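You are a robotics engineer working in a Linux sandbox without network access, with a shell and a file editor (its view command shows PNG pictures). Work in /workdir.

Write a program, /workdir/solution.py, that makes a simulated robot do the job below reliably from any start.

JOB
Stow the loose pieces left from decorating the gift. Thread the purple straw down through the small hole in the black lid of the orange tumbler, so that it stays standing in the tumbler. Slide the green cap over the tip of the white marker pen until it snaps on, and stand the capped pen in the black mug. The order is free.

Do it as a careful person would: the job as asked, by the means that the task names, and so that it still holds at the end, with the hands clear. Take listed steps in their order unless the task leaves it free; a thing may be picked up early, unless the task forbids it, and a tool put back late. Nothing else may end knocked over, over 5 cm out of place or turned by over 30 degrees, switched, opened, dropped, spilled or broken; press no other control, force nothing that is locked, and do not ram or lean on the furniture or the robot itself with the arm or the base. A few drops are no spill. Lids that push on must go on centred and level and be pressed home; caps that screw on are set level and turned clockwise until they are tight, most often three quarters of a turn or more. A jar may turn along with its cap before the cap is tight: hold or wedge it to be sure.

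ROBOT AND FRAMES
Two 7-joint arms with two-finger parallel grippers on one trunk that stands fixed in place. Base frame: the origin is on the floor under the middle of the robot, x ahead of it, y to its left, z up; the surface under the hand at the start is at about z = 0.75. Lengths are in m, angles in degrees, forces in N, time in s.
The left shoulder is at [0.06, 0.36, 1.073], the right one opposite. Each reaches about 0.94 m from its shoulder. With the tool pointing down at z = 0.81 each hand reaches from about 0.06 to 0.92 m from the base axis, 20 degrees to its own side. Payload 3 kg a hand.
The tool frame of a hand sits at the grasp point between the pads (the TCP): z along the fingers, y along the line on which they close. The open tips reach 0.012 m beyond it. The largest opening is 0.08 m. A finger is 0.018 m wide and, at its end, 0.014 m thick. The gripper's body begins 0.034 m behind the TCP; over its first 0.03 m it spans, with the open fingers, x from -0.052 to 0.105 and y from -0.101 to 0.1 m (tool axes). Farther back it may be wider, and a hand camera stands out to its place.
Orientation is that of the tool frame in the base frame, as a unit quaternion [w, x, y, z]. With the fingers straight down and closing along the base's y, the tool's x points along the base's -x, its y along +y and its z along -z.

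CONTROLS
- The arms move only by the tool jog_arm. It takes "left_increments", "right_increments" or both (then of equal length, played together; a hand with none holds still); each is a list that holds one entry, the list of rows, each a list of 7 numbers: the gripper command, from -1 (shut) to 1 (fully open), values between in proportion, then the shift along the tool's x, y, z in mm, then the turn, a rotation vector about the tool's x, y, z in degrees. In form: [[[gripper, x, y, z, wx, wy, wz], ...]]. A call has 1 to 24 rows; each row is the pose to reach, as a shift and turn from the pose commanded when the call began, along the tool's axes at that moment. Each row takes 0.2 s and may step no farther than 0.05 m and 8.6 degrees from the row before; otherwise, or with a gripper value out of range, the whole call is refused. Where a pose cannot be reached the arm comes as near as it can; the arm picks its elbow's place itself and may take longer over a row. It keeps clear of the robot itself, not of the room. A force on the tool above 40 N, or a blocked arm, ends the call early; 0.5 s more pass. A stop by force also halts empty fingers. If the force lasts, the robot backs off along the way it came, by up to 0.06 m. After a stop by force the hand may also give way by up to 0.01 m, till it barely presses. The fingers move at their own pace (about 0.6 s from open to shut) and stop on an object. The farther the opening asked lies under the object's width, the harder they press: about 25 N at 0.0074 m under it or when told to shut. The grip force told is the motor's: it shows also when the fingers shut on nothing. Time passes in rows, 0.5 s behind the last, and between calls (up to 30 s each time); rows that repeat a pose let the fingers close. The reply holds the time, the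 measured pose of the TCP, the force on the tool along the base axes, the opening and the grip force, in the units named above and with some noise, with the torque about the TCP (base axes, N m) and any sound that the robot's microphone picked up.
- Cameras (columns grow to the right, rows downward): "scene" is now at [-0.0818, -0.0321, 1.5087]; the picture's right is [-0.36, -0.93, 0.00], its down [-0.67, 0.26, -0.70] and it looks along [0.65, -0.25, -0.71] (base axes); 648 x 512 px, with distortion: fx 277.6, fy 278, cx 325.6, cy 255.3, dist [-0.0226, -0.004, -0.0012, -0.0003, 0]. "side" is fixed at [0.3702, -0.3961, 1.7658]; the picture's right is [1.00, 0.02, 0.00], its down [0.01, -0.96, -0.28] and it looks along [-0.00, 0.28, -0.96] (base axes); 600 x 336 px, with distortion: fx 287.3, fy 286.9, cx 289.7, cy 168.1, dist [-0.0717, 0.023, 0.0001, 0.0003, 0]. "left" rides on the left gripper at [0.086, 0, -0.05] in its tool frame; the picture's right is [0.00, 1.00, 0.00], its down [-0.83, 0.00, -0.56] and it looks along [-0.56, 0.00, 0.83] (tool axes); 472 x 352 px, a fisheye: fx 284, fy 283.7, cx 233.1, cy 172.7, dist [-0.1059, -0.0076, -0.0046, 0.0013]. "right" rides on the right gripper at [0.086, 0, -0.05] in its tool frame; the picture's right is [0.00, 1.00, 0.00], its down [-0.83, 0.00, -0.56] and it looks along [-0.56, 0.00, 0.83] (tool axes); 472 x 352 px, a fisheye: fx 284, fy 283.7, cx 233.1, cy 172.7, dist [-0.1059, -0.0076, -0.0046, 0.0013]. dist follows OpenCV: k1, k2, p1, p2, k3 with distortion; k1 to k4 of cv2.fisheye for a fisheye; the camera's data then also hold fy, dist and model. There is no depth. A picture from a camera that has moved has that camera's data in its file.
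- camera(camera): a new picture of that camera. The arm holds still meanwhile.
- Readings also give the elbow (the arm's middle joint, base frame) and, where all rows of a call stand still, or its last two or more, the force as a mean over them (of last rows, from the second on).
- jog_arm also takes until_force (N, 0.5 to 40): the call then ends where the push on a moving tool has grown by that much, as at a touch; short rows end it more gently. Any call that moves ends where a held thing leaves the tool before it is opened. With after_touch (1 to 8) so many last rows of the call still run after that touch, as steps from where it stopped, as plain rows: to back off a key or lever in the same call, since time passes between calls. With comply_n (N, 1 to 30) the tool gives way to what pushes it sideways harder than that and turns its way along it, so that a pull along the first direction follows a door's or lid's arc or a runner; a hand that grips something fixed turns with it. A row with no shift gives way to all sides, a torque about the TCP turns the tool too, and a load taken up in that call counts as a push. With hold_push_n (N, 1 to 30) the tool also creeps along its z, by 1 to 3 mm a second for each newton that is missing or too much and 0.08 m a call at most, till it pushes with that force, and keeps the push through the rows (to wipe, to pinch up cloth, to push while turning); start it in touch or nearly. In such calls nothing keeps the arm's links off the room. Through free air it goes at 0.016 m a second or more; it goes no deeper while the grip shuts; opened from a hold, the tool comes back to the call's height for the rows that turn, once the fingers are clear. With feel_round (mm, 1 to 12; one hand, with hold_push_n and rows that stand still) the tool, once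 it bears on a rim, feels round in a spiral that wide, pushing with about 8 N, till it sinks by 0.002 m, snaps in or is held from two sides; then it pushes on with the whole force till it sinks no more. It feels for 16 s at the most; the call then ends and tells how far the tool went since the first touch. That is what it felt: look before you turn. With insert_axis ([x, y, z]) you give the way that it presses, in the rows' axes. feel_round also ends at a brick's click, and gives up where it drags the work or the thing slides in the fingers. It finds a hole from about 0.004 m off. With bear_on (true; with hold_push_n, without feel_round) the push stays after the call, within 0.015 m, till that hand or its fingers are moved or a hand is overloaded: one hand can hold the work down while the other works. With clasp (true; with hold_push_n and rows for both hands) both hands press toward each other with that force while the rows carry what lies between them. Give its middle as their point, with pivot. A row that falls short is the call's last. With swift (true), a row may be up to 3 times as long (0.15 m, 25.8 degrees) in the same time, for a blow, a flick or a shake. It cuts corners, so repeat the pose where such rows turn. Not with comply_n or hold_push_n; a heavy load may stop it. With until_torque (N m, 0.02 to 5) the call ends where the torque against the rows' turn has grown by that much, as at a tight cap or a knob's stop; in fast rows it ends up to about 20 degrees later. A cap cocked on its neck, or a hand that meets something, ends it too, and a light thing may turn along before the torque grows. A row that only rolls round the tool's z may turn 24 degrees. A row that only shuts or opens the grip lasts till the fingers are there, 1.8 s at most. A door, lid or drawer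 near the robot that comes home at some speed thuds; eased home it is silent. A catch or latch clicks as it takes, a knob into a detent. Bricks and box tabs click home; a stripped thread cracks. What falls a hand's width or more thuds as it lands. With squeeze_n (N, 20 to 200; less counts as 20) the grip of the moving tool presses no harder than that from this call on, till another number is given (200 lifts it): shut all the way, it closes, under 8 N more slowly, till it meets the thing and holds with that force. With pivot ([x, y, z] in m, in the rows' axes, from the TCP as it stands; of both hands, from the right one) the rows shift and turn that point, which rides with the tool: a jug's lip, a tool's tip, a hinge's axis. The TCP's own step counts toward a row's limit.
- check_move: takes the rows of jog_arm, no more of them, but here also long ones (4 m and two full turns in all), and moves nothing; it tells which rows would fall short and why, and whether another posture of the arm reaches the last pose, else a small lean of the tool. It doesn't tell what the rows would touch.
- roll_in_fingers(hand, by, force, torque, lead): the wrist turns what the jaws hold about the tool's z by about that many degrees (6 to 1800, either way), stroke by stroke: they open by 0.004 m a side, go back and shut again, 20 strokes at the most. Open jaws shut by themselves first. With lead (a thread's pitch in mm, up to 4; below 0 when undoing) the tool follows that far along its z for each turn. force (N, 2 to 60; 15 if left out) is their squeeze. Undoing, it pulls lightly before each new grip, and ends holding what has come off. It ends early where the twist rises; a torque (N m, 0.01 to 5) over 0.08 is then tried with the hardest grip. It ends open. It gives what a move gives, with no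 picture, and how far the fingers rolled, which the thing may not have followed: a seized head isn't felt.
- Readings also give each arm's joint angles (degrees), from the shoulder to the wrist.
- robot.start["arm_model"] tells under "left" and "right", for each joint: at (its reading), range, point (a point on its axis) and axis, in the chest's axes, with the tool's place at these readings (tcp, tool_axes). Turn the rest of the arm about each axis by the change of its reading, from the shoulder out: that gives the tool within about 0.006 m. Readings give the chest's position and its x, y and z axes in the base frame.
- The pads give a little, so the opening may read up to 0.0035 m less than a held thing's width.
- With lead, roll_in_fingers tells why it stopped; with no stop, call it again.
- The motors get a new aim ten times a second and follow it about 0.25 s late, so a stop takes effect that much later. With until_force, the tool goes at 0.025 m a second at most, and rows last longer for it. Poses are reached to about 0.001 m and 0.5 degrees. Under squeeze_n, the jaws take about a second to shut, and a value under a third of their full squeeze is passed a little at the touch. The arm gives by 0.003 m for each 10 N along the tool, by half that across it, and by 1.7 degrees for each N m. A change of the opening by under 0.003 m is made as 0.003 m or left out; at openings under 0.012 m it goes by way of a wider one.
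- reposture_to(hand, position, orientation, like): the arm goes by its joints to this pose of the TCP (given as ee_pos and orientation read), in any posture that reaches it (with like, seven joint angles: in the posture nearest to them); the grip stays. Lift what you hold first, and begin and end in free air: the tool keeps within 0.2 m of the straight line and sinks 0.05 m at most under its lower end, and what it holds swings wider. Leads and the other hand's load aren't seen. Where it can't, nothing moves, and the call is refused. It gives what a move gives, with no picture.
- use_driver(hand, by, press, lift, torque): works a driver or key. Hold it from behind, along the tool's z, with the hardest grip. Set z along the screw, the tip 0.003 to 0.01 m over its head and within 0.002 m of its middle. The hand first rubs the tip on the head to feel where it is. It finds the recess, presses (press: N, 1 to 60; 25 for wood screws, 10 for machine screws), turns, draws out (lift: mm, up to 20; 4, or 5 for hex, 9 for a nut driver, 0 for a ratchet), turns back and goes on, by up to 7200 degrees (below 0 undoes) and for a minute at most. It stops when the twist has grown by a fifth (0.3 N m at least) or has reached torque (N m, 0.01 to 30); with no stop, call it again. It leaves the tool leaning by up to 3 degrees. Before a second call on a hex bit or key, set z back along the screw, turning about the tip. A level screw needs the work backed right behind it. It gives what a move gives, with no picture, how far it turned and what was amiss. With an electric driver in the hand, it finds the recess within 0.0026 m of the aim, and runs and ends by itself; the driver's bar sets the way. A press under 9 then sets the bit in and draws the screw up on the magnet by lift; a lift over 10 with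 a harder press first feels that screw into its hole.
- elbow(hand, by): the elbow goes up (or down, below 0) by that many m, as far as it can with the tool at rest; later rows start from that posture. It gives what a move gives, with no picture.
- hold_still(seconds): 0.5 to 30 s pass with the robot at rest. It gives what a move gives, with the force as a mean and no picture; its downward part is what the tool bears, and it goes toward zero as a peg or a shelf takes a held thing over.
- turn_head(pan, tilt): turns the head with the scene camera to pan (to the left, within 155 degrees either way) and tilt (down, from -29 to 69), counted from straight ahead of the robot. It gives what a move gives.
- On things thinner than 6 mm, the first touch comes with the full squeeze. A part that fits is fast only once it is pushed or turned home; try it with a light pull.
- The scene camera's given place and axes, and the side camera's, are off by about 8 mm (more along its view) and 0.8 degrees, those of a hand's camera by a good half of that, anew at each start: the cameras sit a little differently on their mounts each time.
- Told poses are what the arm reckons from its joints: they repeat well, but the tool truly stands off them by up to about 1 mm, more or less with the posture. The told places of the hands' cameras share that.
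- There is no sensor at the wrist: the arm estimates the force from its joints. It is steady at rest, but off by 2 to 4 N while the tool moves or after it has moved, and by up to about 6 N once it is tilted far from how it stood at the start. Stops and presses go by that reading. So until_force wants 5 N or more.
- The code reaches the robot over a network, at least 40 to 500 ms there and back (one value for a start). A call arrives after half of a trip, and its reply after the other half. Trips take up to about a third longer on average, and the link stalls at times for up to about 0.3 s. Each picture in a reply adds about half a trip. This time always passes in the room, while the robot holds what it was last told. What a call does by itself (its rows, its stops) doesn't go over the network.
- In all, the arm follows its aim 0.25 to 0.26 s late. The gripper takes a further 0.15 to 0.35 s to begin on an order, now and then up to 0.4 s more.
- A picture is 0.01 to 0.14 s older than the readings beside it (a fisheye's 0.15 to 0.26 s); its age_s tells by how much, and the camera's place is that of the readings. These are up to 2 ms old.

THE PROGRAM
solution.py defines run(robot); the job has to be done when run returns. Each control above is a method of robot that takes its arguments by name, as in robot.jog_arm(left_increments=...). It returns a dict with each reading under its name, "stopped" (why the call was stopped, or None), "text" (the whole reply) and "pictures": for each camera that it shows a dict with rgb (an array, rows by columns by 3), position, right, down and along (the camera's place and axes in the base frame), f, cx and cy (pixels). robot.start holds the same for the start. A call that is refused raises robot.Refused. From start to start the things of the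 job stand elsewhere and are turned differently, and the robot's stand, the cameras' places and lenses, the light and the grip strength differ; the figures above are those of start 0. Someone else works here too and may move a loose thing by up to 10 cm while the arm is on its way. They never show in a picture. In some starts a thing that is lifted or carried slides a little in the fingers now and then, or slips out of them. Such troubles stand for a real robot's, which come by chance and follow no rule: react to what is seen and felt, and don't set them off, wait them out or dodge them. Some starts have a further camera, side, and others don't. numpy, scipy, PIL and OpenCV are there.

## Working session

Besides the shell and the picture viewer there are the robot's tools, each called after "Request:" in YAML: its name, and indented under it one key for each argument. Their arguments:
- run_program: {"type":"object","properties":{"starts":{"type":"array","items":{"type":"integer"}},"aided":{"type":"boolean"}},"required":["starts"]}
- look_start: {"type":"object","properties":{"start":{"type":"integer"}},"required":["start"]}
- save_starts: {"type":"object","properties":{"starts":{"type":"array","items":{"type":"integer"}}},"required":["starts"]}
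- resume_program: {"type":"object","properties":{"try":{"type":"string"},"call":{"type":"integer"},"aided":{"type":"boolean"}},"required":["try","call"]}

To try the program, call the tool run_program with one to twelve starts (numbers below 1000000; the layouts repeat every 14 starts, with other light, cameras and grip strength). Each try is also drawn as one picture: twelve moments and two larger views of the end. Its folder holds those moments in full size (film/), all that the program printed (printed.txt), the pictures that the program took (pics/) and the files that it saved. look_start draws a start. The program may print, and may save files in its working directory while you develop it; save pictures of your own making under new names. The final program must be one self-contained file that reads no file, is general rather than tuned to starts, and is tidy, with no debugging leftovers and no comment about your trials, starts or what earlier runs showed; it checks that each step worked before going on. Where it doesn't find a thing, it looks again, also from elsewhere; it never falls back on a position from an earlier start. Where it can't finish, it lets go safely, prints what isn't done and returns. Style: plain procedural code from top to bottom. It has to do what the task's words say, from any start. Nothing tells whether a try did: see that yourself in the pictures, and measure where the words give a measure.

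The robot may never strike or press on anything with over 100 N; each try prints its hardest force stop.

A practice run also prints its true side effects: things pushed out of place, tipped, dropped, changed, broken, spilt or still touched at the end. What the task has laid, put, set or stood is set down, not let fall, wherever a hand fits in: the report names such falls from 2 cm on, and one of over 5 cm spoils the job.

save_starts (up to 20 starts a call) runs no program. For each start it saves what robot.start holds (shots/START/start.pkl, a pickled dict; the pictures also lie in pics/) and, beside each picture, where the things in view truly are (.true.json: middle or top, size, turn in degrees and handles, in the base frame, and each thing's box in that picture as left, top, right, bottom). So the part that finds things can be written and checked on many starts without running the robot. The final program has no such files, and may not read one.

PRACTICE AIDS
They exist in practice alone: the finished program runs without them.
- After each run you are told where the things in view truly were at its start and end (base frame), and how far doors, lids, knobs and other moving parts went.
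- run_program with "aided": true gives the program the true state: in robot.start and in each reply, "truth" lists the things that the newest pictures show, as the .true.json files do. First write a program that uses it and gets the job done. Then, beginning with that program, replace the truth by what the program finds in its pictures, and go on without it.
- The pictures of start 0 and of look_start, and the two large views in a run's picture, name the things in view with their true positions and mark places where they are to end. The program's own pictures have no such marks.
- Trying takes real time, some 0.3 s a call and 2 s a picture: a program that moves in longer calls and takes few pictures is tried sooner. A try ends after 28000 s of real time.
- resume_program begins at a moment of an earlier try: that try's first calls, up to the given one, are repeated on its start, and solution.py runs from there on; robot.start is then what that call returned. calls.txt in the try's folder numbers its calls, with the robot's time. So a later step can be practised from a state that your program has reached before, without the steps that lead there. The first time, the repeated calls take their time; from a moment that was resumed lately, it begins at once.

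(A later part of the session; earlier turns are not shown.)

Request:
run_program:
  starts: [1,5,6,12,13]
  aided: true

```text
start 1: the program ran to its end; ended at 496 s after 242 calls; force stops 1, the hardest at 40 N; side effects: none; picture: runs/030_start1/film.png
truly, at the start (base frame, m): straw middle [0.337, -0.282, 0.754], turned 67.0 degrees; straw hole top [0.45, -0.05, 0.754], turned -100.0 degrees; marker pen middle [0.399, 0.179, 0.758], turned 1.0 degrees; mug top [0.577, 0.131, 0.757], turned -148.0 degrees; tumbler lid middle [0.45, -0.05, 0.92], turned -90.0 degrees; pouch of peanut butter cups middle [0.655, -0.225, 0.847], turned -112.0 degrees; candy corn plush toy middle [0.753, 0.192, 0.894]; halloween tumbler middle [0.45, -0.05, 0.836], turned -90.0 degrees; wooden gift tag middle [0.59, 0.375, 0.752], turned -82.0 degrees; mug middle [0.562, 0.121, 0.797], turned -148.0 degrees; wooden gift tag middle [0.67, 0.4, 0.752], turned -140.0 degrees; black bath bomb box middle [0.748, 0.152, 0.804], turned -79.0 degrees; marker cap middle [0.417, 0.21, 0.773], turned -90.0 degrees; navy box lid middle [0.856, 0.166, 0.862], turned -78.0 degrees; pouch of crispy chocolates middle [0.8, -0.315, 0.845], turned -102.0 degrees; navy gift box middle [0.856, 0.166, 0.816], turned -78.0 degrees
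truly, at the end (base frame, m): straw middle [0.449, -0.05, 0.869], turned -8.0 degrees; straw hole top [0.45, -0.05, 0.754], turned -100.0 degrees; marker pen middle [0.577, 0.131, 0.816], turned -119.0 degrees; mug top [0.577, 0.131, 0.757], turned -148.0 degrees; wooden gift tag middle [0.59, 0.375, 0.752], turned -82.0 degrees; pouch of peanut butter cups middle [0.655, -0.225, 0.847], turned -112.0 degrees; wooden gift tag middle [0.67, 0.4, 0.752], turned -140.0 degrees; marker cap middle [0.577, 0.131, 0.868], turned 117.0 degrees; wrapped peanut butter cup middle [0.664, -0.596, 0.762], turned 70.0 degrees; wrapped peanut butter cup middle [0.648, -0.637, 0.762], turned 110.0 degrees; mug middle [0.562, 0.121, 0.797], turned -148.0 degrees; candy bowl middle [0.68, -0.625, 0.781], turned -90.0 degrees; tumbler lid middle [0.45, -0.05, 0.92], turned -90.0 degrees; candy jar lid middle [0.8, -0.5, 0.862], turned -90.0 degrees; wrapped peanut butter cup middle [0.702, -0.6, 0.762], turned 30.0 degrees; wrapped peanut butter cup middle [0.683, -0.629, 0.762], turned -90.0 degrees
truly, parts that move: bath bomb box flap turns from 0 (shut) to 150 (open) degrees: 0 at the start, 0 to 0 on the way, 0 at the end
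Setback: the cap slipped out

start 5: the program ran to its end; ended at 499 s after 260 calls; force stops 0; side effects: none; picture: runs/030_start5/film.png
truly, at the start (base frame, m): straw middle [0.354, -0.248, 0.754], turned -107.0 degrees; straw hole top [0.45, -0.05, 0.754], turned -100.0 degrees; marker pen middle [0.399, 0.179, 0.758], turned 1.0 degrees; mug top [0.535, 0.243, 0.757], turned 70.0 degrees; mug middle [0.541, 0.26, 0.797], turned 70.0 degrees; candy corn plush toy middle [0.753, 0.192, 0.894]; pouch of peanut butter cups middle [0.655, -0.225, 0.847], turned -112.0 degrees; wooden gift tag middle [0.59, 0.375, 0.752], turned -82.0 degrees; black bath bomb box middle [0.748, 0.152, 0.804], turned -79.0 degrees; wooden gift tag middle [0.67, 0.4, 0.752], turned -140.0 degrees; navy box lid middle [0.856, 0.166, 0.862], turned -78.0 degrees; tumbler lid middle [0.45, -0.05, 0.92], turned -90.0 degrees; pouch of crispy chocolates middle [0.8, -0.315, 0.845], turned -102.0 degrees; marker cap middle [0.417, 0.21, 0.773], turned -90.0 degrees; navy gift box middle [0.856, 0.166, 0.816], turned -78.0 degrees; bath bomb box flap middle [0.773, 0.028, 0.803], turned to 0.0 degrees (shut 0.0, open 150.0)
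truly, at the end (base frame, m): straw middle [0.449, -0.05, 0.869], turned -156.0 degrees; straw hole top [0.45, -0.05, 0.754], turned -100.0 degrees; marker pen middle [0.536, 0.243, 0.816], turned -88.0 degrees; marker cap middle [0.536, 0.243, 0.868], turned -143.0 degrees; mug middle [0.541, 0.26, 0.797], turned 70.0 degrees; wooden gift tag middle [0.59, 0.375, 0.752], turned -82.0 degrees; pouch of peanut butter cups middle [0.655, -0.225, 0.847], turned -112.0 degrees; wooden gift tag middle [0.67, 0.4, 0.752], turned -140.0 degrees; wrapped peanut butter cup middle [0.664, -0.596, 0.762], turned 70.0 degrees; wrapped peanut butter cup middle [0.648, -0.637, 0.762], turned 110.0 degrees; candy bowl middle [0.68, -0.625, 0.781], turned -90.0 degrees; tumbler lid middle [0.45, -0.05, 0.92], turned -90.0 degrees; candy jar lid middle [0.8, -0.5, 0.862], turned -90.0 degrees; wrapped peanut butter cup middle [0.703, -0.599, 0.762], turned 30.0 degrees; wrapped peanut butter cup middle [0.683, -0.629, 0.762], turned -90.0 degrees; pouch of crispy chocolates middle [0.8, -0.315, 0.845], turned -102.0 degrees
truly, parts that move: bath bomb box flap turns from 0 (shut) to 150 (open) degrees: 0 at the start, 0 to 0 on the way, 0 at the end
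Setback: the cap slipped out

start 6: the program ran to its end; ended at 740 s after 364 calls; force stops 0; side effects: none; picture: runs/030_start6/film.png
truly, at the start (base frame, m): straw middle [0.378, -0.274, 0.754], turned 35.0 degrees; straw hole top [0.4, 0.0, 0.754], turned -100.0 degrees; marker pen middle [0.349, 0.229, 0.758], turned 1.0 degrees; mug top [0.502, 0.318, 0.757], turned -139.0 degrees; tumbler lid middle [0.4, 0.0, 0.92], turned -90.0 degrees; mug middle [0.489, 0.306, 0.797], turned -139.0 degrees; pouch of peanut butter cups middle [0.605, -0.175, 0.847], turned -112.0 degrees; halloween tumbler middle [0.4, 0.0, 0.836], turned -90.0 degrees; marker cap middle [0.367, 0.26, 0.773], turned -90.0 degrees; candy corn plush toy middle [0.703, 0.242, 0.894]; wooden gift tag middle [0.54, 0.425, 0.752], turned -82.0 degrees; black bath bomb box middle [0.698, 0.202, 0.804], turned -79.0 degrees; wooden gift tag middle [0.62, 0.45, 0.752], turned -140.0 degrees; pouch of crispy chocolates middle [0.75, -0.265, 0.845], turned -102.0 degrees; navy box lid middle [0.806, 0.216, 0.862], turned -78.0 degrees; bath bomb box flap middle [0.723, 0.078, 0.803], turned to 0.0 degrees (shut 0.0, open 150.0)
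truly, at the end (base frame, m): straw middle [0.4, 0.0, 0.869], turned 67.0 degrees; straw hole top [0.4, 0.0, 0.754], turned -100.0 degrees; marker pen middle [0.39, -0.361, 0.758], turned 120.0 degrees; mug top [0.509, 0.322, 0.757], turned -132.0 degrees; mug middle [0.497, 0.309, 0.797], turned -132.0 degrees; marker cap middle [0.434, 0.307, 0.759], turned 140.0 degrees; wooden gift tag middle [0.54, 0.425, 0.752], turned -82.0 degrees; wooden gift tag middle [0.62, 0.45, 0.752], turned -140.0 degrees; wrapped peanut butter cup middle [0.614, -0.546, 0.762], turned 70.0 degrees; wrapped peanut butter cup middle [0.598, -0.587, 0.762], turned 110.0 degrees; candy bowl middle [0.63, -0.575, 0.781], turned -90.0 degrees; pouch of peanut butter cups middle [0.605, -0.175, 0.847], turned -112.0 degrees; wrapped peanut butter cup middle [0.633, -0.579, 0.762], turned -90.0 degrees; wrapped peanut butter cup middle [0.652, -0.55, 0.762], turned 30.0 degrees; candy jar lid middle [0.75, -0.45, 0.862], turned -90.0 degrees; wrapped peanut butter cup middle [0.641, -0.609, 0.762], turned -50.0 degrees
truly, parts that move: bath bomb box flap turns from 0 (shut) to 150 (open) degrees: 0 at the start, 0 to 0 on the way, 0 at the end
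Setback: the cap slipped out
Setback: something is in the way to the cap
Setback: there is no room for the hand
Setback: there is no room for the hand
Setback: something is in the way to the cap
Setback: something is in the way to the cap
Setback: something is in the way to the cap
Setback: there is no room for the hand
Setback: there is no room for the hand
Setback: there is no room for the hand
Setback: there is no room for the hand
Setback: there is no room for the hand
Not done: the capped pen is not in the mug

start 12: the program ran to its end; ended at 540 s after 278 calls; force stops 0; side effects: none; picture: runs/030_start12/film.png
truly, at the start (base frame, m): straw middle [0.413, -0.474, 0.754], turned 89.0 degrees; straw hole top [0.45, -0.1, 0.754], turned -100.0 degrees; marker pen middle [0.399, 0.129, 0.758], turned 1.0 degrees; mug top [0.568, 0.169, 0.757], turned -76.0 degrees; tumbler lid middle [0.45, -0.1, 0.92], turned -90.0 degrees; mug middle [0.572, 0.152, 0.797], turned -76.0 degrees; pouch of peanut butter cups middle [0.655, -0.275, 0.847], turned -112.0 degrees; marker cap middle [0.417, 0.16, 0.773], turned -90.0 degrees; halloween tumbler middle [0.45, -0.1, 0.836], turned -90.0 degrees; black bath bomb box middle [0.748, 0.102, 0.804], turned -79.0 degrees; candy corn plush toy middle [0.753, 0.142, 0.894]; bath bomb box flap middle [0.773, -0.022, 0.803], turned to 0.0 degrees (shut 0.0, open 150.0); pouch of crispy chocolates middle [0.8, -0.365, 0.845], turned -102.0 degrees; wooden gift tag middle [0.59, 0.325, 0.752], turned -82.0 degrees; navy box lid middle [0.856, 0.116, 0.862], turned -78.0 degrees; candy jar lid middle [0.8, -0.55, 0.862], turned -90.0 degrees
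truly, at the end (base frame, m): straw middle [0.45, -0.099, 0.869], turned -104.0 degrees; straw hole top [0.45, -0.1, 0.754], turned -100.0 degrees; marker pen middle [0.569, 0.168, 0.816], turned -31.0 degrees; mug top [0.568, 0.169, 0.757], turned -76.0 degrees; wooden gift tag middle [0.59, 0.325, 0.752], turned -82.0 degrees; pouch of peanut butter cups middle [0.655, -0.275, 0.847], turned -112.0 degrees; marker cap middle [0.569, 0.168, 0.868], turned 118.0 degrees; tumbler lid middle [0.45, -0.1, 0.92], turned -90.0 degrees; wooden gift tag middle [0.67, 0.35, 0.752], turned -140.0 degrees; mug middle [0.572, 0.152, 0.797], turned -76.0 degrees; halloween tumbler middle [0.45, -0.1, 0.836], turned -90.0 degrees; boo basket middle [0.715, 0.61, 0.846], turned -87.0 degrees; pouch of crispy chocolates middle [0.8, -0.365, 0.845], turned -102.0 degrees; candy jar lid middle [0.8, -0.55, 0.862], turned -90.0 degrees; wrapped peanut butter cup middle [0.648, -0.687, 0.762], turned 110.0 degrees; candy bowl middle [0.68, -0.675, 0.781], turned -90.0 degrees
truly, parts that move: bath bomb box flap turns from 0 (shut) to 150 (open) degrees: 0 at the start, 0 to 0 on the way, 0 at the end
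Setback: the cap slipped out
Setback: the fingers missed the pen

start 13: the program ran to its end; ended at 375 s after 182 calls; force stops 0; side effects: none; picture: runs/030_start13/film.png
truly, at the start (base frame, m): straw middle [0.428, -0.413, 0.754], turned 9.0 degrees; straw hole top [0.4, -0.05, 0.754], turned -100.0 degrees; marker pen middle [0.349, 0.179, 0.758], turned 1.0 degrees; mug top [0.506, 0.269, 0.757], turned -66.0 degrees; pouch of peanut butter cups middle [0.605, -0.225, 0.847], turned -112.0 degrees; mug middle [0.513, 0.253, 0.797], turned -66.0 degrees; pouch of crispy chocolates middle [0.75, -0.315, 0.845], turned -102.0 degrees; candy corn plush toy middle [0.703, 0.192, 0.894]; marker cap middle [0.367, 0.21, 0.773], turned -90.0 degrees; wooden gift tag middle [0.54, 0.375, 0.752], turned -82.0 degrees; candy jar lid middle [0.75, -0.5, 0.862], turned -90.0 degrees; black bath bomb box middle [0.698, 0.152, 0.804], turned -79.0 degrees; wooden gift tag middle [0.62, 0.4, 0.752], turned -140.0 degrees; tumbler lid middle [0.4, -0.05, 0.92], turned -90.0 degrees; candy jar middle [0.75, -0.5, 0.807], turned -90.0 degrees; navy box lid middle [0.806, 0.166, 0.862], turned -78.0 degrees
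truly, at the end (base frame, m): straw middle [0.399, -0.05, 0.869], turned 141.0 degrees; straw hole top [0.4, -0.05, 0.754], turned -100.0 degrees; marker pen middle [0.507, 0.268, 0.816], turned -44.0 degrees; marker cap middle [0.507, 0.268, 0.868], turned 170.0 degrees; mug middle [0.513, 0.253, 0.797], turned -66.0 degrees; wooden gift tag middle [0.54, 0.375, 0.752], turned -82.0 degrees; pouch of peanut butter cups middle [0.605, -0.225, 0.847], turned -112.0 degrees; wooden gift tag middle [0.62, 0.4, 0.752], turned -140.0 degrees; wrapped peanut butter cup middle [0.614, -0.596, 0.762], turned 70.0 degrees; wrapped peanut butter cup middle [0.598, -0.637, 0.762], turned 110.0 degrees; candy bowl middle [0.63, -0.625, 0.781], turned -90.0 degrees; candy jar lid middle [0.75, -0.5, 0.862], turned -90.0 degrees; tumbler lid middle [0.4, -0.05, 0.92], turned -90.0 degrees; wrapped peanut butter cup middle [0.652, -0.6, 0.762], turned 30.0 degrees; wrapped peanut butter cup middle [0.633, -0.629, 0.762], turned -90.0 degrees; pouch of crispy chocolates middle [0.75, -0.315, 0.845], turned -102.0 degrees
truly, parts that move: bath bomb box flap turns from 0 (shut) to 150 (open) degrees: 0 at the start, 0 to 0 on the way, 0 at the end
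Setback: the pen slipped out
```

```bash
cd /workdir && ls && wc -l src/*.py && cat final.sh build.sh lg.sh lv.sh && ls runs | tail -30
```

```text
backup_015.py
build.sh
caps.pkl
crop.py
ed.py
explore_base.py
final.sh
final_019.py
final_021.py
grazed.py
lg.sh
log.txt
lv.sh
mont.py
mounts.pkl
moved.py
off.py
pics
pm.py
runs
shots
showtruth.py
slips.py
solution.py
src
src_018
src_021
start0
t1.py
t10.py
t11.py
t12.py
t13.py
t14.py
t15.py
t16.py
t17.py
t2.py
t20.py
t21.py
t22.py
t23.py
t24.py
t25.py
t26.py
t27.py
t28.py
t3.py
t4.py
t5.py
t6.py
t7.py
t8.py
t9.py
v
   56 src/10_head.py
   60 src/20_geometry.py
  150 src/30_motion.py
  242 src/40_vision.py
  115 src/50_search.py
  373 src/60_grasp.py
  181 src/70_pen.py
  112 src/80_straw.py
   70 src/90_run.py
   87 src/collect.py
   34 src/dev.py
    1 src/s_case.py
   33 src/s_drop.py
   19 src/s_mouth.py
   12 src/s_survey.py
   47 src/s_swing.py
   22 src/s_twist.py
   22 src/s_watch.py
 1636 total
#!/bin/bash
cd /workdir; cat src/[1-9]*.py | grep -v '^ *dprint(' > ${1:-solution.py}
#!/bin/bash
cd /workdir; cat src/[1-9]*.py src/dev.py "$@" > solution.py && python3 -c "import solution"
#!/bin/bash
# lg.sh run : notes only
grep -v '^  #\|^  check' runs/$1/log.txt | sed "s/array(//g; s/np.float64//g; s/'name': //g; s/'play.*'shares'/ sh/" | cut -c1-${2:-230}
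#!/bin/bash
# lv.sh run from to : compact full log between call numbers
awk -v a=$2 -v b=$3 '/^  #[0-9]+/{n=substr($1,2)+0} n>=a&&n<=b' runs/$1/log.txt | sed "s/array(//g; s/np.float64//g; s/'name': //g; s/'play.*'shares'/ sh/; s/stopped in row/row/; s/{'until_force': /{uf /; s/  */ /g; s/, /,/g; s/,*.stops so far.: .[^}]*N.//" | cut -c1-${4:-190}
021_start49
021_start50
021_start51
021_start52
021_start53
021_start54
021_start55
021_start56
022_start1001
022_start123456
022_start2346
022_start250001
022_start30117
022_start45678
022_start500010
022_start77777
023_start250001
024_start250001
025_start250001
026_start45678
027_start3
027_start8
028_start11
028_start2
029_start9
030_start1
030_start12
030_start13
030_start5
030_start6
```

```bash
cd /workdir && cat src/10_head.py src/20_geometry.py src/30_motion.py
```

```text
"""Caps the marker pen and stands it in the mug, then threads the straw into the tumbler."""

from contextlib import suppress

import cv2
import numpy as np
from scipy.ndimage import map_coordinates
from scipy.spatial.transform import Rotation

UP = np.array([0.0, 0.0, 1.0])
TABLE = 0.75
TRAVEL_HEIGHT = TABLE + 0.24
MUG_RIM = TABLE + 0.095
MUG_FLOOR = TABLE + 0.007
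LID_TOP = TABLE + 0.177
TUMBLER_FLOOR = TABLE + 0.004

HANDS = ("left", "right")
SIDE = {"left": 1, "right": -1}
OTHER = {"left": "right", "right": "left"}
SHOULDER = {hand: np.array([0.06, 0.36 * SIDE[hand], 1.073]) for hand in HANDS}
CAMERA_PLACE = np.array([0.086, 0.0, -0.051])
CAMERA_ELEVATION = 55.7

# A shape is a row of cylinders along one axis: (from, to, radius, colour).
PEN_SHOULDER, PEN_NECK, PEN_TIP = 0.0873, 0.1082, 0.1177
CAP_LENGTH, CAPPED_LENGTH, STRAW_LENGTH = 0.047, 0.1345, 0.23
SHAPES = {
    "pen": [(0.004, 0.0135, 0.0086, "green"), (0.0135, PEN_SHOULDER, 0.0084, "white"),
            (PEN_SHOULDER, PEN_NECK, 0.0055, "white"), (PEN_NECK, PEN_TIP, 0.0022, "green")],
    "cap": [(0.0, CAP_LENGTH, 0.0087, "green")],
    "capped pen": [(0.0, CAP_LENGTH, 0.0087, "green"), (CAP_LENGTH, 0.121, 0.0084, "white"),
                   (0.121, 0.1305, 0.0086, "green"), (0.1305, CAPPED_LENGTH, 0.0084, "white")],
    "straw": [(0.0, STRAW_LENGTH, 0.004, "purple")],
    "lid": [(-0.014, -0.0007, 0.049, "black")],
    "mug": [(-0.001, 0.0, 0.0385, "white")],
}

# Where the fingers take each thing, counted along its shape: the left hand end on, the right hand across.
CAP_GRIP = 0.009
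GRIP = {"pen": 0.0355, "cap": 0.037, "capped pen": 0.058, "straw": 0.209}
GRIP_PLAY = {"pen": 0.018, "cap": 0.006, "capped pen": 0.02, "straw": 0.025}

SLANT = np.array([0.0, 1.0, 1.0]) / np.sqrt(2)  # the line along which the two hands meet
LEAN = 34  # the most that a hand can lean with its fingertips on the table
DETOUR = 6.0  # the cost of a grasp that needs a second one
TRIES = 12

# What the program knows as it goes:
#   reading  the robot's last reply            aim, grip  what each hand was last told
#   heard    all sounds so far                 mount      how each hand's camera is off
#   views    recent pictures of the table      edge       where the table begins
#   seen     where each thing was last seen    held       each hand's thing, in the tool's axes
#   blocked  poses that met something          capped     whether the cap is on the pen
#   carried  whether the straw has been over the tumbler
state = {}


# ---------------------------------------------------------------- geometry

def unit(vector):
    vector = np.asarray(vector, float)
    return vector / np.maximum(np.linalg.norm(vector, axis=-1, keepdims=True), 1e-12)


def heading(degrees):
    """The level unit vector that points this many degrees to the left of straight ahead."""
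    angle = np.radians(degrees)
    return np.stack([np.cos(angle), np.sin(angle), np.zeros_like(angle)], axis=-1)


def bearing(vector):
    return float(np.degrees(np.arctan2(vector[1], vector[0])))


def angle_between(a, b):
    return float(np.degrees(np.arccos(np.clip(unit(a) @ unit(b), -1, 1))))


def level_distance(a, b):
    return np.linalg.norm((a - b)[..., :2], axis=-1)


def across(vector, axis):
    """The part of the vector that is square to the axis."""
    return vector - (vector @ axis) * axis


def turn_matrix(rotation_vector):
    return Rotation.from_rotvec(rotation_vector).as_matrix()


def turn_onto(a, b):
    """The shortest rotation that takes direction a to direction b."""
    return turn_matrix(unit(np.cross(a, b)) * np.radians(angle_between(a, b)))


def frame_of(z, x):
    """Tool axes as columns, with the fingers along z and the camera's side toward x."""
    z = unit(z)
    x = unit(across(np.asarray(x, float), z))
    return np.column_stack([x, np.cross(z, x), z])


def down_frame(yaw, pitch=0.0):
    """Fingers down, the camera's side toward yaw and raised by pitch."""
    lean = np.radians(pitch)
    return frame_of(heading(yaw) * np.sin(lean) - UP * np.cos(lean), heading(yaw))


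def viewing_pose(target, eye):
    """The tool pose that puts the hand's camera at eye, aimed at target."""
    view = target - eye
    elevation = np.degrees(np.arctan2(-view[2], np.hypot(view[0], view[1])))
    frame = down_frame(bearing(-view), elevation - CAMERA_ELEVATION)
    return eye - frame @ CAMERA_PLACE, frame


# ------------------------------------------------------------------ motion

def tool_pose(hand):
    reading = state["reading"]
    w, x, y, z = reading[hand + "_orientation"]
    return np.array(reading[hand + "_ee_pos"], float), Rotation.from_quat([x, y, z, w]).as_matrix()


def finger_gap(hand):
    return state["reading"][hand + "_finger_gap"]


def last_joint(hand):
    return state["reading"][hand + "_joint angles"][6]


def wrist_yaw(hand, position, frame, joint=None):
    """Splits a frame into a lean and a yaw, the yaw counted the way that the last joint can turn."""
    lean = turn_onto(-UP, frame[:, 2])
    side = SIDE[hand]
    arm = bearing(position - SHOULDER[hand])
    if joint is None:
        middle = 180 + side * (max(side * arm, -30) - 45)
    else:
        middle = 180 + arm + side * joint
    yaw = middle + (bearing(lean.T @ frame[:, 0]) - middle + 180) % 360 - 180
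    return Rotation.from_matrix(lean).as_rotvec(), yaw


def path_between(hand, start, goal, step, joint=None):
    """Poses along the straight line from start to goal, close enough together for single rows."""
    lean_0, yaw_0 = wrist_yaw(hand, *start, joint)
    lean_1, yaw_1 = wrist_yaw(hand, *goal)
    turn = np.hypot(np.degrees(np.linalg.norm(lean_1 - lean_0)), yaw_1 - yaw_0)
    if turn > 180 and angle_between(start[1][:, 0], goal[1][:, 0]) < 25 and np.linalg.norm(lean_1 - lean_0) < 0.4:
        yaw_1 = yaw_0 + (yaw_1 - yaw_0 + 180) % 360 - 180
        turn = np.hypot(np.degrees(np.linalg.norm(lean_1 - lean_0)), yaw_1 - yaw_0)
    count = int(np.ceil(max(np.linalg.norm(goal[0] - start[0]) / step, turn / 7.5, 1)))
    return [(start[0] + share * (goal[0] - start[0]),
             turn_matrix(lean_0 + share * (lean_1 - lean_0)) @ down_frame(yaw_0 + share * (yaw_1 - yaw_0)))
            for share in np.arange(1, count + 1) / count]


def rows_for(hand, poses):
    position, frame = state["aim"][hand]
    rows, turn = [], np.zeros(3)
    for place, axes in poses:
        short = Rotation.from_matrix(frame.T @ axes).as_rotvec(degrees=True)
        turn = min(short, short - 360 * unit(short), key=lambda way: np.linalg.norm(way - turn))
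        rows.append([float(value) for value in (state["grip"][hand], *(1000 * frame.T @ (place - position)), *turn)])
    return rows


def jog(robot, hand, poses, **options):
    """One call of jog_arm. Keeps track of the commanded pose and returns why the call stopped, if it did."""
    reply = robot.jog_arm(**{hand + "_increments": [rows_for(hand, poses)]}, **options)
    state["reading"] = reply
    state["heard"] += str(reply.get("heard", ""))
    stopped = next((trouble for trouble in ("out of reach", "leant on something") if trouble in reply["text"]), None)
    if reply["stopped"]:
        stopped = reply["stopped"].split(";")[0].split(": ")[-1]
    reached = tool_pose(hand)
    slant = np.degrees(Rotation.from_matrix(reached[1].T @ poses[-1][1]).magnitude())
    on_course = np.linalg.norm(reached[0] - poses[-1][0]) < 0.003 and slant < 1.5
    state["aim"][hand] = poses[-1] if on_course and not stopped else reached
    return stopped


def glide(robot, hand, position, frame=None, step=0.04, **options):
    """Moves the TCP in a straight line and lets it settle. Returns why it stopped, if it did."""
    goal = (np.asarray(position, float), state["aim"][hand][1] if frame is None else frame)
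    for _ in range(8):
        poses = path_between(hand, state["aim"][hand], goal, step, last_joint(hand)) + [goal]
        stopped = jog(robot, hand, poses[:24], **options)
        if stopped or len(poses) <= 24:
            return stopped
    return "no way found"


def expect(condition, trouble):
    if not condition:
        raise RuntimeError(trouble)


def move(robot, hand, position, frame=None, step=0.04, **options):
    """A glide that has to get through."""
    stopped = glide(robot, hand, position, frame, step, **options)
    expect(not stopped, f"the {hand} hand didn't get through ({stopped})")


def travel_height(hand):
    """How high the TCP is for crossing the table: higher with something long in the fingers, which may hang down."""
    return TRAVEL_HEIGHT + 0.1 * (holding(hand) and state["held"][hand]["name"] != "cap")


def rise(robot, hand, height=None):
    """Straight up to this height, else to the travel height, or as near to it as the arm reaches."""
    position, height = state["aim"][hand][0], height or travel_height(hand)
    if position[2] < height - 0.02:
        stopped = glide(robot, hand, [position[0], position[1], height], step=0.025)
        expect(not stopped or state["aim"][hand][0][2] > TRAVEL_HEIGHT - 0.02,
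               f"the {hand} hand couldn't rise ({stopped})")


def back_off(robot, hand, distance):
    """Draws the hand back along its fingers."""
    position, frame = state["aim"][hand]
    move(robot, hand, position - distance * frame[:, 2], step=0.012)


def in_reach(robot, hand, position, frame):
    """Whether the hand can get above this pose and then straight down to it."""
    above = (np.array([position[0], position[1], TRAVEL_HEIGHT]), frame)
    way = path_between(hand, state["aim"][hand], above, 0.04, last_joint(hand))[3::4] + [above, (position, frame)]
    return "fall short" not in robot.check_move(**{hand + "_increments": [rows_for(hand, way)]})["text"]


def set_gap(robot, hand, gap):
    """Opens the fingers to this width; 0 shuts them on whatever lies between."""
    state["grip"][hand] = gap / 0.04 - 1
    if jog(robot, hand, [state["aim"][hand]] * 3):
        jog(robot, hand, [state["aim"][hand]] * 3)


def holding(hand):
    return state["grip"][hand] == -1 and finger_gap(hand) > 0.002


def untwist(robot, hand):
    """Brings an arm whose elbow has swung far round back to its usual posture, if a way there can be found."""
    joints = state["reading"][hand + "_joint angles"]
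    if max(abs(joints[0]), abs(joints[2])) > 45:
        position, frame = state["aim"][hand]
        x, y, z, w = Rotation.from_matrix(frame).as_quat().tolist()
        with suppress(robot.Refused):
            state["reading"] = robot.reposture_to(hand=hand, position=position.tolist(), orientation=[w, x, y, z],
                                                  like=[0, -15, 0, 145, 0, 50, 0])
            state["aim"][hand] = tool_pose(hand)


def park(robot, hand, clear_of=0.0):
    """Takes the hand to its own side, well over the table and well away from the other hand and the work at this y."""
    y = SIDE[hand] * max(0.42, SIDE[hand] * clear_of + 0.3, SIDE[hand] * state["aim"][OTHER[hand]][0][1] + 0.3)
    place = np.array([np.clip(state["edge"] + 0.17, 0.41, 0.5), y, travel_height(hand)])
    if np.linalg.norm(state["aim"][hand][0] - place) > 0.03:
        rise(robot, hand)
        move(robot, hand, place, down_frame(180))
    untwist(robot, hand)
```

```bash
cd /workdir && cat src/40_vision.py src/50_search.py
```

```text
# ------------------------------------------------------------------ vision

def ramp(value, low, high):
    return np.clip((value - low) / (high - low), 0, 1)


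def colour_maps(rgb):
    """For each colour, how much every pixel looks like it, from 0 to 1."""
    red, green, blue = np.moveaxis(cv2.GaussianBlur(rgb, (0, 0), 0.7), 2, 0)
    bright = np.maximum(np.maximum(red, green), blue)
    least = np.minimum(np.minimum(red, green), blue)
    scale = bright + 15
    hue = green / (red + 1)
    yellow = ramp((np.minimum(red, green) - blue) / scale, 0.25, 0.45) * ramp(hue, 0.58, 0.7) * ramp(hue, 1.2, 1.05)
    lit = green > 0.5 * np.average(green, weights=yellow + 1e-6)
    return {"bare": np.maximum(yellow * ramp(bright, 40, 70), ramp(least, 215, 240)),
            "clear": cv2.dilate(cv2.erode(np.float32(lit & (yellow > 0.5)), np.ones((11, 11))), np.ones((9, 9))),
            "finger": 1 - yellow,
            "green": ramp((green - red) / scale, 0.0, 0.25) * ramp((green - blue) / scale, 0.03, 0.2),
            "purple": ramp((np.minimum(red, blue) - green) / (scale + 25), -0.02, 0.16),
            "orange": ramp((red - blue) / scale, 0.5, 0.7) * ramp(hue, 0.68, 0.56) * ramp(bright, 60, 100),
            "white": ramp((bright - least) / scale, 0.6, 0.35) * ramp(bright, 45, 80) * ramp(hue, 1.25, 1.1),
            "black": ramp(bright, 130, 70) * ramp(bright - least, 75, 45)}


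def shot_of(picture):
    rgb = picture["rgb"].astype(np.float32)
    return {"place": np.array(picture["position"], float),
            "axes": np.column_stack([picture["right"], picture["down"], picture["along"]]),
            "focal": np.array([picture["f"], picture["fy"]]), "centre": np.array([picture["cx"], picture["cy"]]),
            "bend": np.r_[picture["dist"][::-1], 1.0], "rgb": rgb, **colour_maps(rgb)}


def project(shot, points):
    """Column and row of each point in the fisheye picture; far outside it for what the lens can't see."""
    local = (points - shot["place"]) @ shot["axes"]
    radius = np.hypot(local[..., 0], local[..., 1]) + 1e-12
    angle = np.arctan2(radius, local[..., 2])
    pixels = local[..., :2] * (angle * np.polyval(shot["bend"], angle ** 2) / radius)[..., None]
    return np.where((angle < 1.0)[..., None], pixels * shot["focal"] + shot["centre"], -100.0)


def sample(image, pixels):
    return map_coordinates(image, [pixels[..., 1], pixels[..., 0]], order=1)


def colour_at(shot, colour, points):
    return sample(shot[colour], project(shot, points))


def pixel_size(shot, points):
    return np.linalg.norm(points - shot["place"], axis=-1, keepdims=True) / shot["focal"][0]


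def likeness(shot, shape, origins, axes, on_cloth=False):
    """How well the picture shows the shape in each of these poses, from 0 to 1."""
    view = unit(origins + axes * (shape[0][0] + shape[-1][1]) / 2 - shot["place"])
    side = unit(np.cross(axes, view))[:, None]
    margin = 0.002 + 2 * pixel_size(shot, origins)
    scores = []
    for start, end, radius, colour in shape:
        if end - start > 0.005:
            count = int(np.clip((end - start) / 0.006, 1, 12))
            line = origins[:, None] + np.linspace(start, end, 2 * count + 1)[1::2, None] * axes[:, None]
            flanks = line + np.array([1, -1])[:, None, None, None] * side * (radius + margin[:, None])
            apart = colour_at(shot, "bare", flanks) if on_cloth else 1 - colour_at(shot, colour, flanks)
            scores.append(np.mean(colour_at(shot, colour, line) * (0.2 + 0.4 * apart.sum(axis=0)), axis=1))
    score = (np.mean(scores, axis=0) + np.min(scores, axis=0)) / 2
    slant = np.abs(np.sum(axes * view, axis=-1, keepdims=True))
    for way, level, (_, _, radius, colour) in ((-1, shape[0][0], shape[0]), (1, shape[-1][1], shape[-1])):
        beyond = level + way * (radius * slant + margin) / np.sqrt(1.01 - slant ** 2)
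        score = score * (1 - 0.25 * colour_at(shot, colour, origins + axes * beyond))
    return score


def outline(shot, thing):
    """Points on the thing's edges as the camera sees it, with their outward directions and inner colours.

    Of a held thing, the stretch that lies between the pads is left out."""
    shape, origin, axis = SHAPES[thing["name"]], thing["origin"], thing["axis"]
    eye = shot["place"] - origin
    toward = unit(across(eye, axis))
    side = np.cross(axis, toward)
    radii = [0.0] + [piece[2] for piece in shape] + [0.0]
    points, outward, colours = [], [], []
    for index, (start, end, radius, colour) in enumerate(shape):
        near = min(radius / (eye @ toward), 0.9)
        levels = np.linspace(start, end, int(min((end - start) / 0.003, 30)) + 2)[1:-1]
        levels = levels[np.abs(levels - thing.get("gripped", np.inf)) > 0.016]
        for sign in (1, -1):
            normal = near * toward + sign * np.sqrt(1 - near ** 2) * side
            points.append(origin + levels[:, None] * axis + radius * normal)
            outward.append(np.tile(normal, (len(levels), 1)))
            colours += [colour] * len(levels)
        for way, level, neighbour in ((-1, start, radii[index]), (1, end, radii[index + 2])):
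            step = neighbour < radius - 0.001
            if step or (colour == "green" and neighbour < radius + 0.001):
                first = 0.15 + (np.arcsin(neighbour / radius) if step else 0)
                half = np.linspace(first, 1.1 + 5 * radius, int(2 + 300 * radius))
                turns = np.r_[-half, half][:, None]
                face_seen = step and way * (eye @ axis - level) > 0
                spokes = np.sin(turns) * side + np.cos(turns) * (-toward if face_seen else toward)
                rim = origin + level * axis + radius * spokes
                normal = unit(np.cross(np.cross(axis, spokes), rim - shot["place"]))
                points.append(rim)
                outward.append(normal * np.sign(normal @ (way * axis))[:, None])
                colours += [colour] * len(rim)
    return np.vstack(points), np.vstack(outward), np.array(colours)


def find_edges(shot, points, outward, colours, reach):
    """Looks up to reach pixels to either side for where each colour ends. Gives the planes of sight and weights."""
    size = pixel_size(shot, points)
    steps = np.arange(-reach - 3, reach + 3.1, 0.5)
    pixels = project(shot, points[:, None] + (outward * size)[:, None] * steps[:, None])
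    member = np.zeros(pixels.shape[:2])
    for colour in set(colours):
        member[colours == colour] = sample(shot[colour], pixels[colours == colour])
    rgb = np.stack([sample(shot["rgb"][..., channel], pixels) for channel in range(3)], axis=-1)
    height, width = shot["rgb"].shape[:2]
    inside = np.all((pixels > 0) & (pixels < [width - 1, height - 1]), axis=-1)
    ending = np.clip(member[:, :-10] - member[:, 10:], 0, 1) * inside[:, :-10] * inside[:, 10:]
    slope = np.linalg.norm(rgb[:, 7:-3] - rgb[:, 3:-7], axis=-1)
    steps = steps[5:-5]
    best = np.argmax(ending * np.sqrt(slope) / (1 + (steps / (2 * reach)) ** 2), axis=1)
    close = np.abs(steps - steps[best, None]) < 1.6
    mass = np.clip(slope * close - 0.5 * np.max(slope * close, axis=1, keepdims=True), 0, None) + 1e-9 * close
    rays = unit(points + outward * size * (mass @ steps / mass.sum(axis=1))[:, None] - shot["place"])
    planes = unit(outward - np.sum(outward * rays, axis=1, keepdims=True) * rays) / size
    return planes @ shot["axes"], ramp(ending[np.arange(len(best)), best], 0.25, 0.6)


def fit(edges_of, spread, reaches):
    """Adjusts numbers, which are 0 give or take spread, till the edges that they imply lie on those in the pictures.

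    edges_of(numbers) lists (shot, points, outward, colours). Gives the numbers and, for each entry, the share
    of its points that found their edge."""
    spread = np.asarray(spread, float)
    numbers = np.zeros(len(spread))

    def misfit(trial):
        return np.concatenate([np.sum((points - shot["place"]) @ shot["axes"] * planes, axis=1)
                               for (shot, points, _, _), (planes, _) in zip(edges_of(trial), marks)])

    for reach in reaches:
        marks = [find_edges(*edges, reach) for edges in edges_of(numbers)]
        trust = np.concatenate([weights for _, weights in marks])
        slopes = np.column_stack([(misfit(numbers + nudge) - misfit(numbers - nudge)) * 50
                                  for nudge in np.diag(spread / 100)])
        errors, change = misfit(numbers), np.zeros(len(spread))
        for tolerance in np.geomspace(reach, max(reach / 6, 0.6), 8):
            weighted = slopes.T * trust / (1 + ((errors + slopes @ change) / tolerance) ** 2) ** 2
            change = -np.linalg.solve(weighted @ slopes + 2 * np.eye(len(spread)),
                                      weighted @ errors + 2 * numbers / spread)
        numbers = numbers + change * spread
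    agree = trust * (np.abs(misfit(numbers)) < 1.5)
    return numbers, [part.mean() for part in np.split(agree, np.cumsum([len(weights) for _, weights in marks])[:-1])]


def remounted(shot, numbers):
    """The shot with its camera shifted and turned along its own axes."""
    axes = shot["axes"]
    return {**shot, "place": shot["place"] + axes @ numbers[:3], "axes": axes @ turn_matrix(numbers[3:])}


def refine(shots, things, reaches=(16, 8, 4, 3)):
    """Fits things to the edges in the shots. Each thing tells its play: a pivot, axes and how far it may be off.

    The things come back in their new poses, with the share of their outline that each shot bears out."""
    def posed(numbers):
        for thing, own in zip(things, numbers.reshape(-1, 6)):
            pivot, frame, _ = thing["play"]
            turn = turn_matrix(frame @ own[3:])
            origin = pivot + frame @ own[:3] + turn @ (thing["origin"] - pivot)
            yield {**thing, "origin": origin, "axis": turn @ thing["axis"]}

    def edges_of(numbers):
        cameras = [remounted(shot, own) for shot, own in zip(shots, numbers.reshape(-1, 6)[len(things):])]
        return [(shot, *outline(shot, thing)) for thing in posed(numbers) for shot in cameras]

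    slack = [0.001] * 3 + [0.004] * 3 if len(shots) > 1 else [1e-5] * 6
    spread = np.concatenate([thing["play"][2] for thing in things] + [slack] * len(shots))
    numbers, shares = fit(edges_of, spread, reaches)
    return [{**thing, "shares": own} for thing, own in zip(posed(numbers), np.reshape(shares, (len(things), -1)))]


def point_on(thing, distance):
    return thing["origin"] + distance * thing["axis"]


def middle_of(thing):
    shape = SHAPES[thing["name"]]
    return point_on(thing, (shape[0][0] + shape[-1][1]) / 2)


def on_table(thing):
    """The thing with the play of one that can only slide and turn on the table."""
    return {**thing, "play": (middle_of(thing), np.eye(3), [0.008, 0.008, 0.0005, 0.001, 0.001, 0.08])}


def as_last_seen(name):
    """The mug or the lid where it was last seen."""
    return on_table({"name": name, "origin": state["seen"][name], "axis": UP})


def look(robot, hand):
    return remounted(shot_of(robot.camera(camera=hand)["pictures"][hand]), state["mount"][hand])


def look_at_table(robot, hand):
    """A look that is also kept for judging where there is room."""
    state["views"].append(look(robot, hand))
    return state["views"][-1]


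def finger_outline(hand):
    """Points on the front, outer and slanting edges of both fingers, as outline gives them."""
    position, frame = tool_pose(hand)
    points, outward = [], []
    for start, end in (((0.001, 0.009), (0.014, 0.0094)), ((0.0149, 0.0075), (0.015, -0.005)),
                       ((0.0177, -0.0085), (0.0262, -0.0215))):
        y, z = np.linspace(start, end, 10).T
        for side in (1, -1):
            points.append(np.column_stack([np.full(10, 0.009), side * (finger_gap(hand) / 2 + y), z]))
            outward.append(np.tile(unit([0, side * (start[1] - end[1]), end[0] - start[0]]), (10, 1)))
    return position + np.vstack(points) @ frame.T, np.vstack(outward) @ frame.T, np.full(60, "finger")


def calibrate(robot, hand):
    """Finds how the hand's camera sits on its mount from where it sees the fingers against the cloth."""
    best = (0.0, np.zeros(6))
    for x, y in ((0.34, 0.42), (0.38, 0.32), (0.35, 0.52)):
        move(robot, hand, [x, SIDE[hand] * y, TRAVEL_HEIGHT], down_frame(180, 33))
        shot, edges = look(robot, hand), finger_outline(hand)
        spread = [0.005] * 3 + [0.007] * 3
        numbers, (share,) = fit(lambda own: [(remounted(shot, own), *edges)], spread, (30, 15, 6, 3, 3))
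        best = max(best, (share, numbers), key=lambda entry: entry[0])
        if share > 0.75:
            break
    state["mount"][hand] = best[1]


# --------------------------------------------- finding things on the table

def level_grid(height):
    x, y = np.meshgrid(np.arange(0.15, 0.85, 0.003), np.arange(-0.95, 0.95, 0.003))
    return np.stack([x, y, np.full_like(x, height)], axis=-1)


def seeds_for(shot, height, colour, window):
    """Level grid points in patches of the colour that are small beside the window and have bare cloth near."""
    grid = level_grid(height)
    pixels = project(shot, grid)
    own, bare = sample(shot[colour], pixels), sample(shot["bare"], pixels)
    size = (int(window / 0.003),) * 2
    return grid[(own > 0.4) & (cv2.blur(own, size) < 0.45) & (cv2.blur(bare, size) > 0.15)]


def rod_guesses(shot, name):
    """Scores, origins and axes for a rod that lies on the table, and for a cap also as it stands on its mouth."""
    shape = SHAPES[name]
    start, end, radius, colour = next(piece for piece in shape if piece[3] != "white")
    middle = (start + end) / 2
    seeds = seeds_for(shot, TABLE + radius, colour, 0.06)
    origins = [seeds - middle * axis for axis in heading(np.arange(0.0, 360, 3))]
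    axes = [np.tile(axis, (len(seeds), 1)) for axis in heading(np.arange(0.0, 360, 3))]
    if name == "cap":
        origins.append(seeds_for(shot, TABLE + middle, colour, 0.06) + middle * UP)
        axes.append(np.tile(-UP, (len(origins[-1]), 1)))
    scores = [likeness(shot, shape, *poses, on_cloth=True) for poses in zip(origins, axes)]
    return np.concatenate(scores), np.vstack(origins), np.vstack(axes)


def ring(shot, colour, centres, radius, drop=0.0):
    """The colour at 24 places round each centre."""
    return colour_at(shot, colour, centres[:, None] + radius * heading(np.arange(0.0, 360, 15)) - drop * UP)


def mug_guesses(shot):
    """The mug's mouth is a white disc with a black wall or handle beside it."""
    centres = seeds_for(shot, MUG_RIM, "white", 0.2)
    inside = np.min([ring(shot, "white", centres, radius).mean(axis=1) for radius in (0.02, 0.033)], axis=0)
    outside = (ring(shot, "white", centres, 0.044) * (1 - ring(shot, "black", centres, 0.044))).mean(axis=1)
    black = np.maximum(ring(shot, "black", centres, 0.055, 0.02), ring(shot, "black", centres, 0.039, 0.03))
    return inside * (1 - outside) * (0.3 + 0.7 * np.sort(black, axis=1)[:, -1]), centres, np.tile(UP, (len(centres), 1))


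def lid_guesses(shot):
    """The tumbler's lid is a black disc with orange below it."""
    centres = seeds_for(shot, LID_TOP, "black", 0.2)
    inside = np.min([ring(shot, "black", centres, radius).mean(axis=1) for radius in (0.025, 0.044)], axis=0)
    outside = np.minimum(ring(shot, "black", centres, 0.055), ring(shot, "black", centres, 0.055, 0.014)).mean(axis=1)
    orange = ramp(ring(shot, "orange", centres, 0.03, 0.1).mean(axis=1), 0, 0.25)
    return inside * (1 - outside) * (0.6 + 0.4 * orange), centres, np.tile(UP, (len(centres), 1))


def spot(shot, name):
    """The best match for the named thing in a shot, rated from 0 to 1 by its colours and its outline."""
    discs = {"mug": mug_guesses, "lid": lid_guesses}
    scores, origins, axes = discs[name](shot) if name in discs else rod_guesses(shot, name)
    middles = middle_of({"name": name, "origin": origins, "axis": axes})
    best = {"name": name, "rating": 0.0}
    for _ in range(4):
        if scores.max(initial=0) <= max(best["rating"], 0.25):
            break
        index = scores.argmax()
        thing, = refine([shot], [on_table({"name": name, "origin": origins[index], "axis": axes[index]})], (8, 4, 3))
        best = max(best, {**thing, "rating": scores[index] * thing["shares"][0]}, key=lambda match: match["rating"])
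        scores = scores * ((np.linalg.norm(middles - middles[index], axis=1) > 0.03) | (axes[:, 2] != axes[index, 2]))
    return best


def hover(robot, hand, target, height=0.33):
    """Looks down on a place with one hand's camera, after the other hand has made room."""
    if holding(hand) and state["held"][hand]["name"] == "capped pen":
        height = max(height, 0.45)
    park(robot, OTHER[hand], target[1])
    rise(robot, hand)
    eye = np.array([np.clip(target[0] - 0.06, 0.3, 0.43), np.clip(target[1], -0.8, 0.8), TABLE + height])
    move(robot, hand, *viewing_pose(np.array([max(target[0], eye[0] + 0.03), target[1], TABLE]), eye))
    return look_at_table(robot, hand)


def survey(robot, names):
    """Fresh looks from high up, for where the named things roughly are and where the table begins."""
    state["views"] = []
    for y in (0.5, 0.2):
        for hand in HANDS:
            eye = np.array([0.36, y * SIDE[hand], TABLE + 0.47])
            move(robot, hand, *viewing_pose(eye + [0.14, 0, -0.47], eye))
            look_at_table(robot, hand)
    for name in names:
        match = max((spot(shot, name) for shot in state["views"]), key=lambda found: found["rating"])
        if match["rating"] > 0.3:
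            state["seen"][name] = middle_of(match)
    grid = level_grid(TABLE)
    state["edge"] = np.percentile(grid[sum(colour_at(shot, "clear", grid) for shot in state["views"]) > 0.9][:, 0], 1)


def find(robot, hand, name):
    """Looks where the thing was last seen, then all over the table, till a view from close above shows it."""
    height, aside = {"lid": (0.47, [0.05, 0.15]), "mug": (0.36, [0, 0.09])}.get(name, (0.33, [0, 0]))
    last = state["seen"].get(name, np.array([0.42, 0.25 * SIDE[hand], TABLE]))[:2]
    sweep = [np.array([x, y]) for x in (0.36, 0.6) for y in np.arange(-0.75, 0.76, 0.25)]
    for place in [last, last + [0.08, 0.1]] + sorted(sweep, key=lambda other: np.linalg.norm(other - last)):
        for _ in range(2):
            looker = hand if SIDE[hand] * place[1] > (-0.2 if not holding(OTHER[hand]) else -0.25) else OTHER[hand]
            match = spot(hover(robot, looker, place + aside, height), name)
            if match["rating"] < 0.3:
                break
            if match["rating"] > 0.5 and np.linalg.norm(middle_of(match)[:2] - place) < 0.1:
                state["seen"][name] = middle_of(match)
                return match
            place = middle_of(match)[:2]
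    raise RuntimeError(f"the {name} is nowhere to be seen")
```

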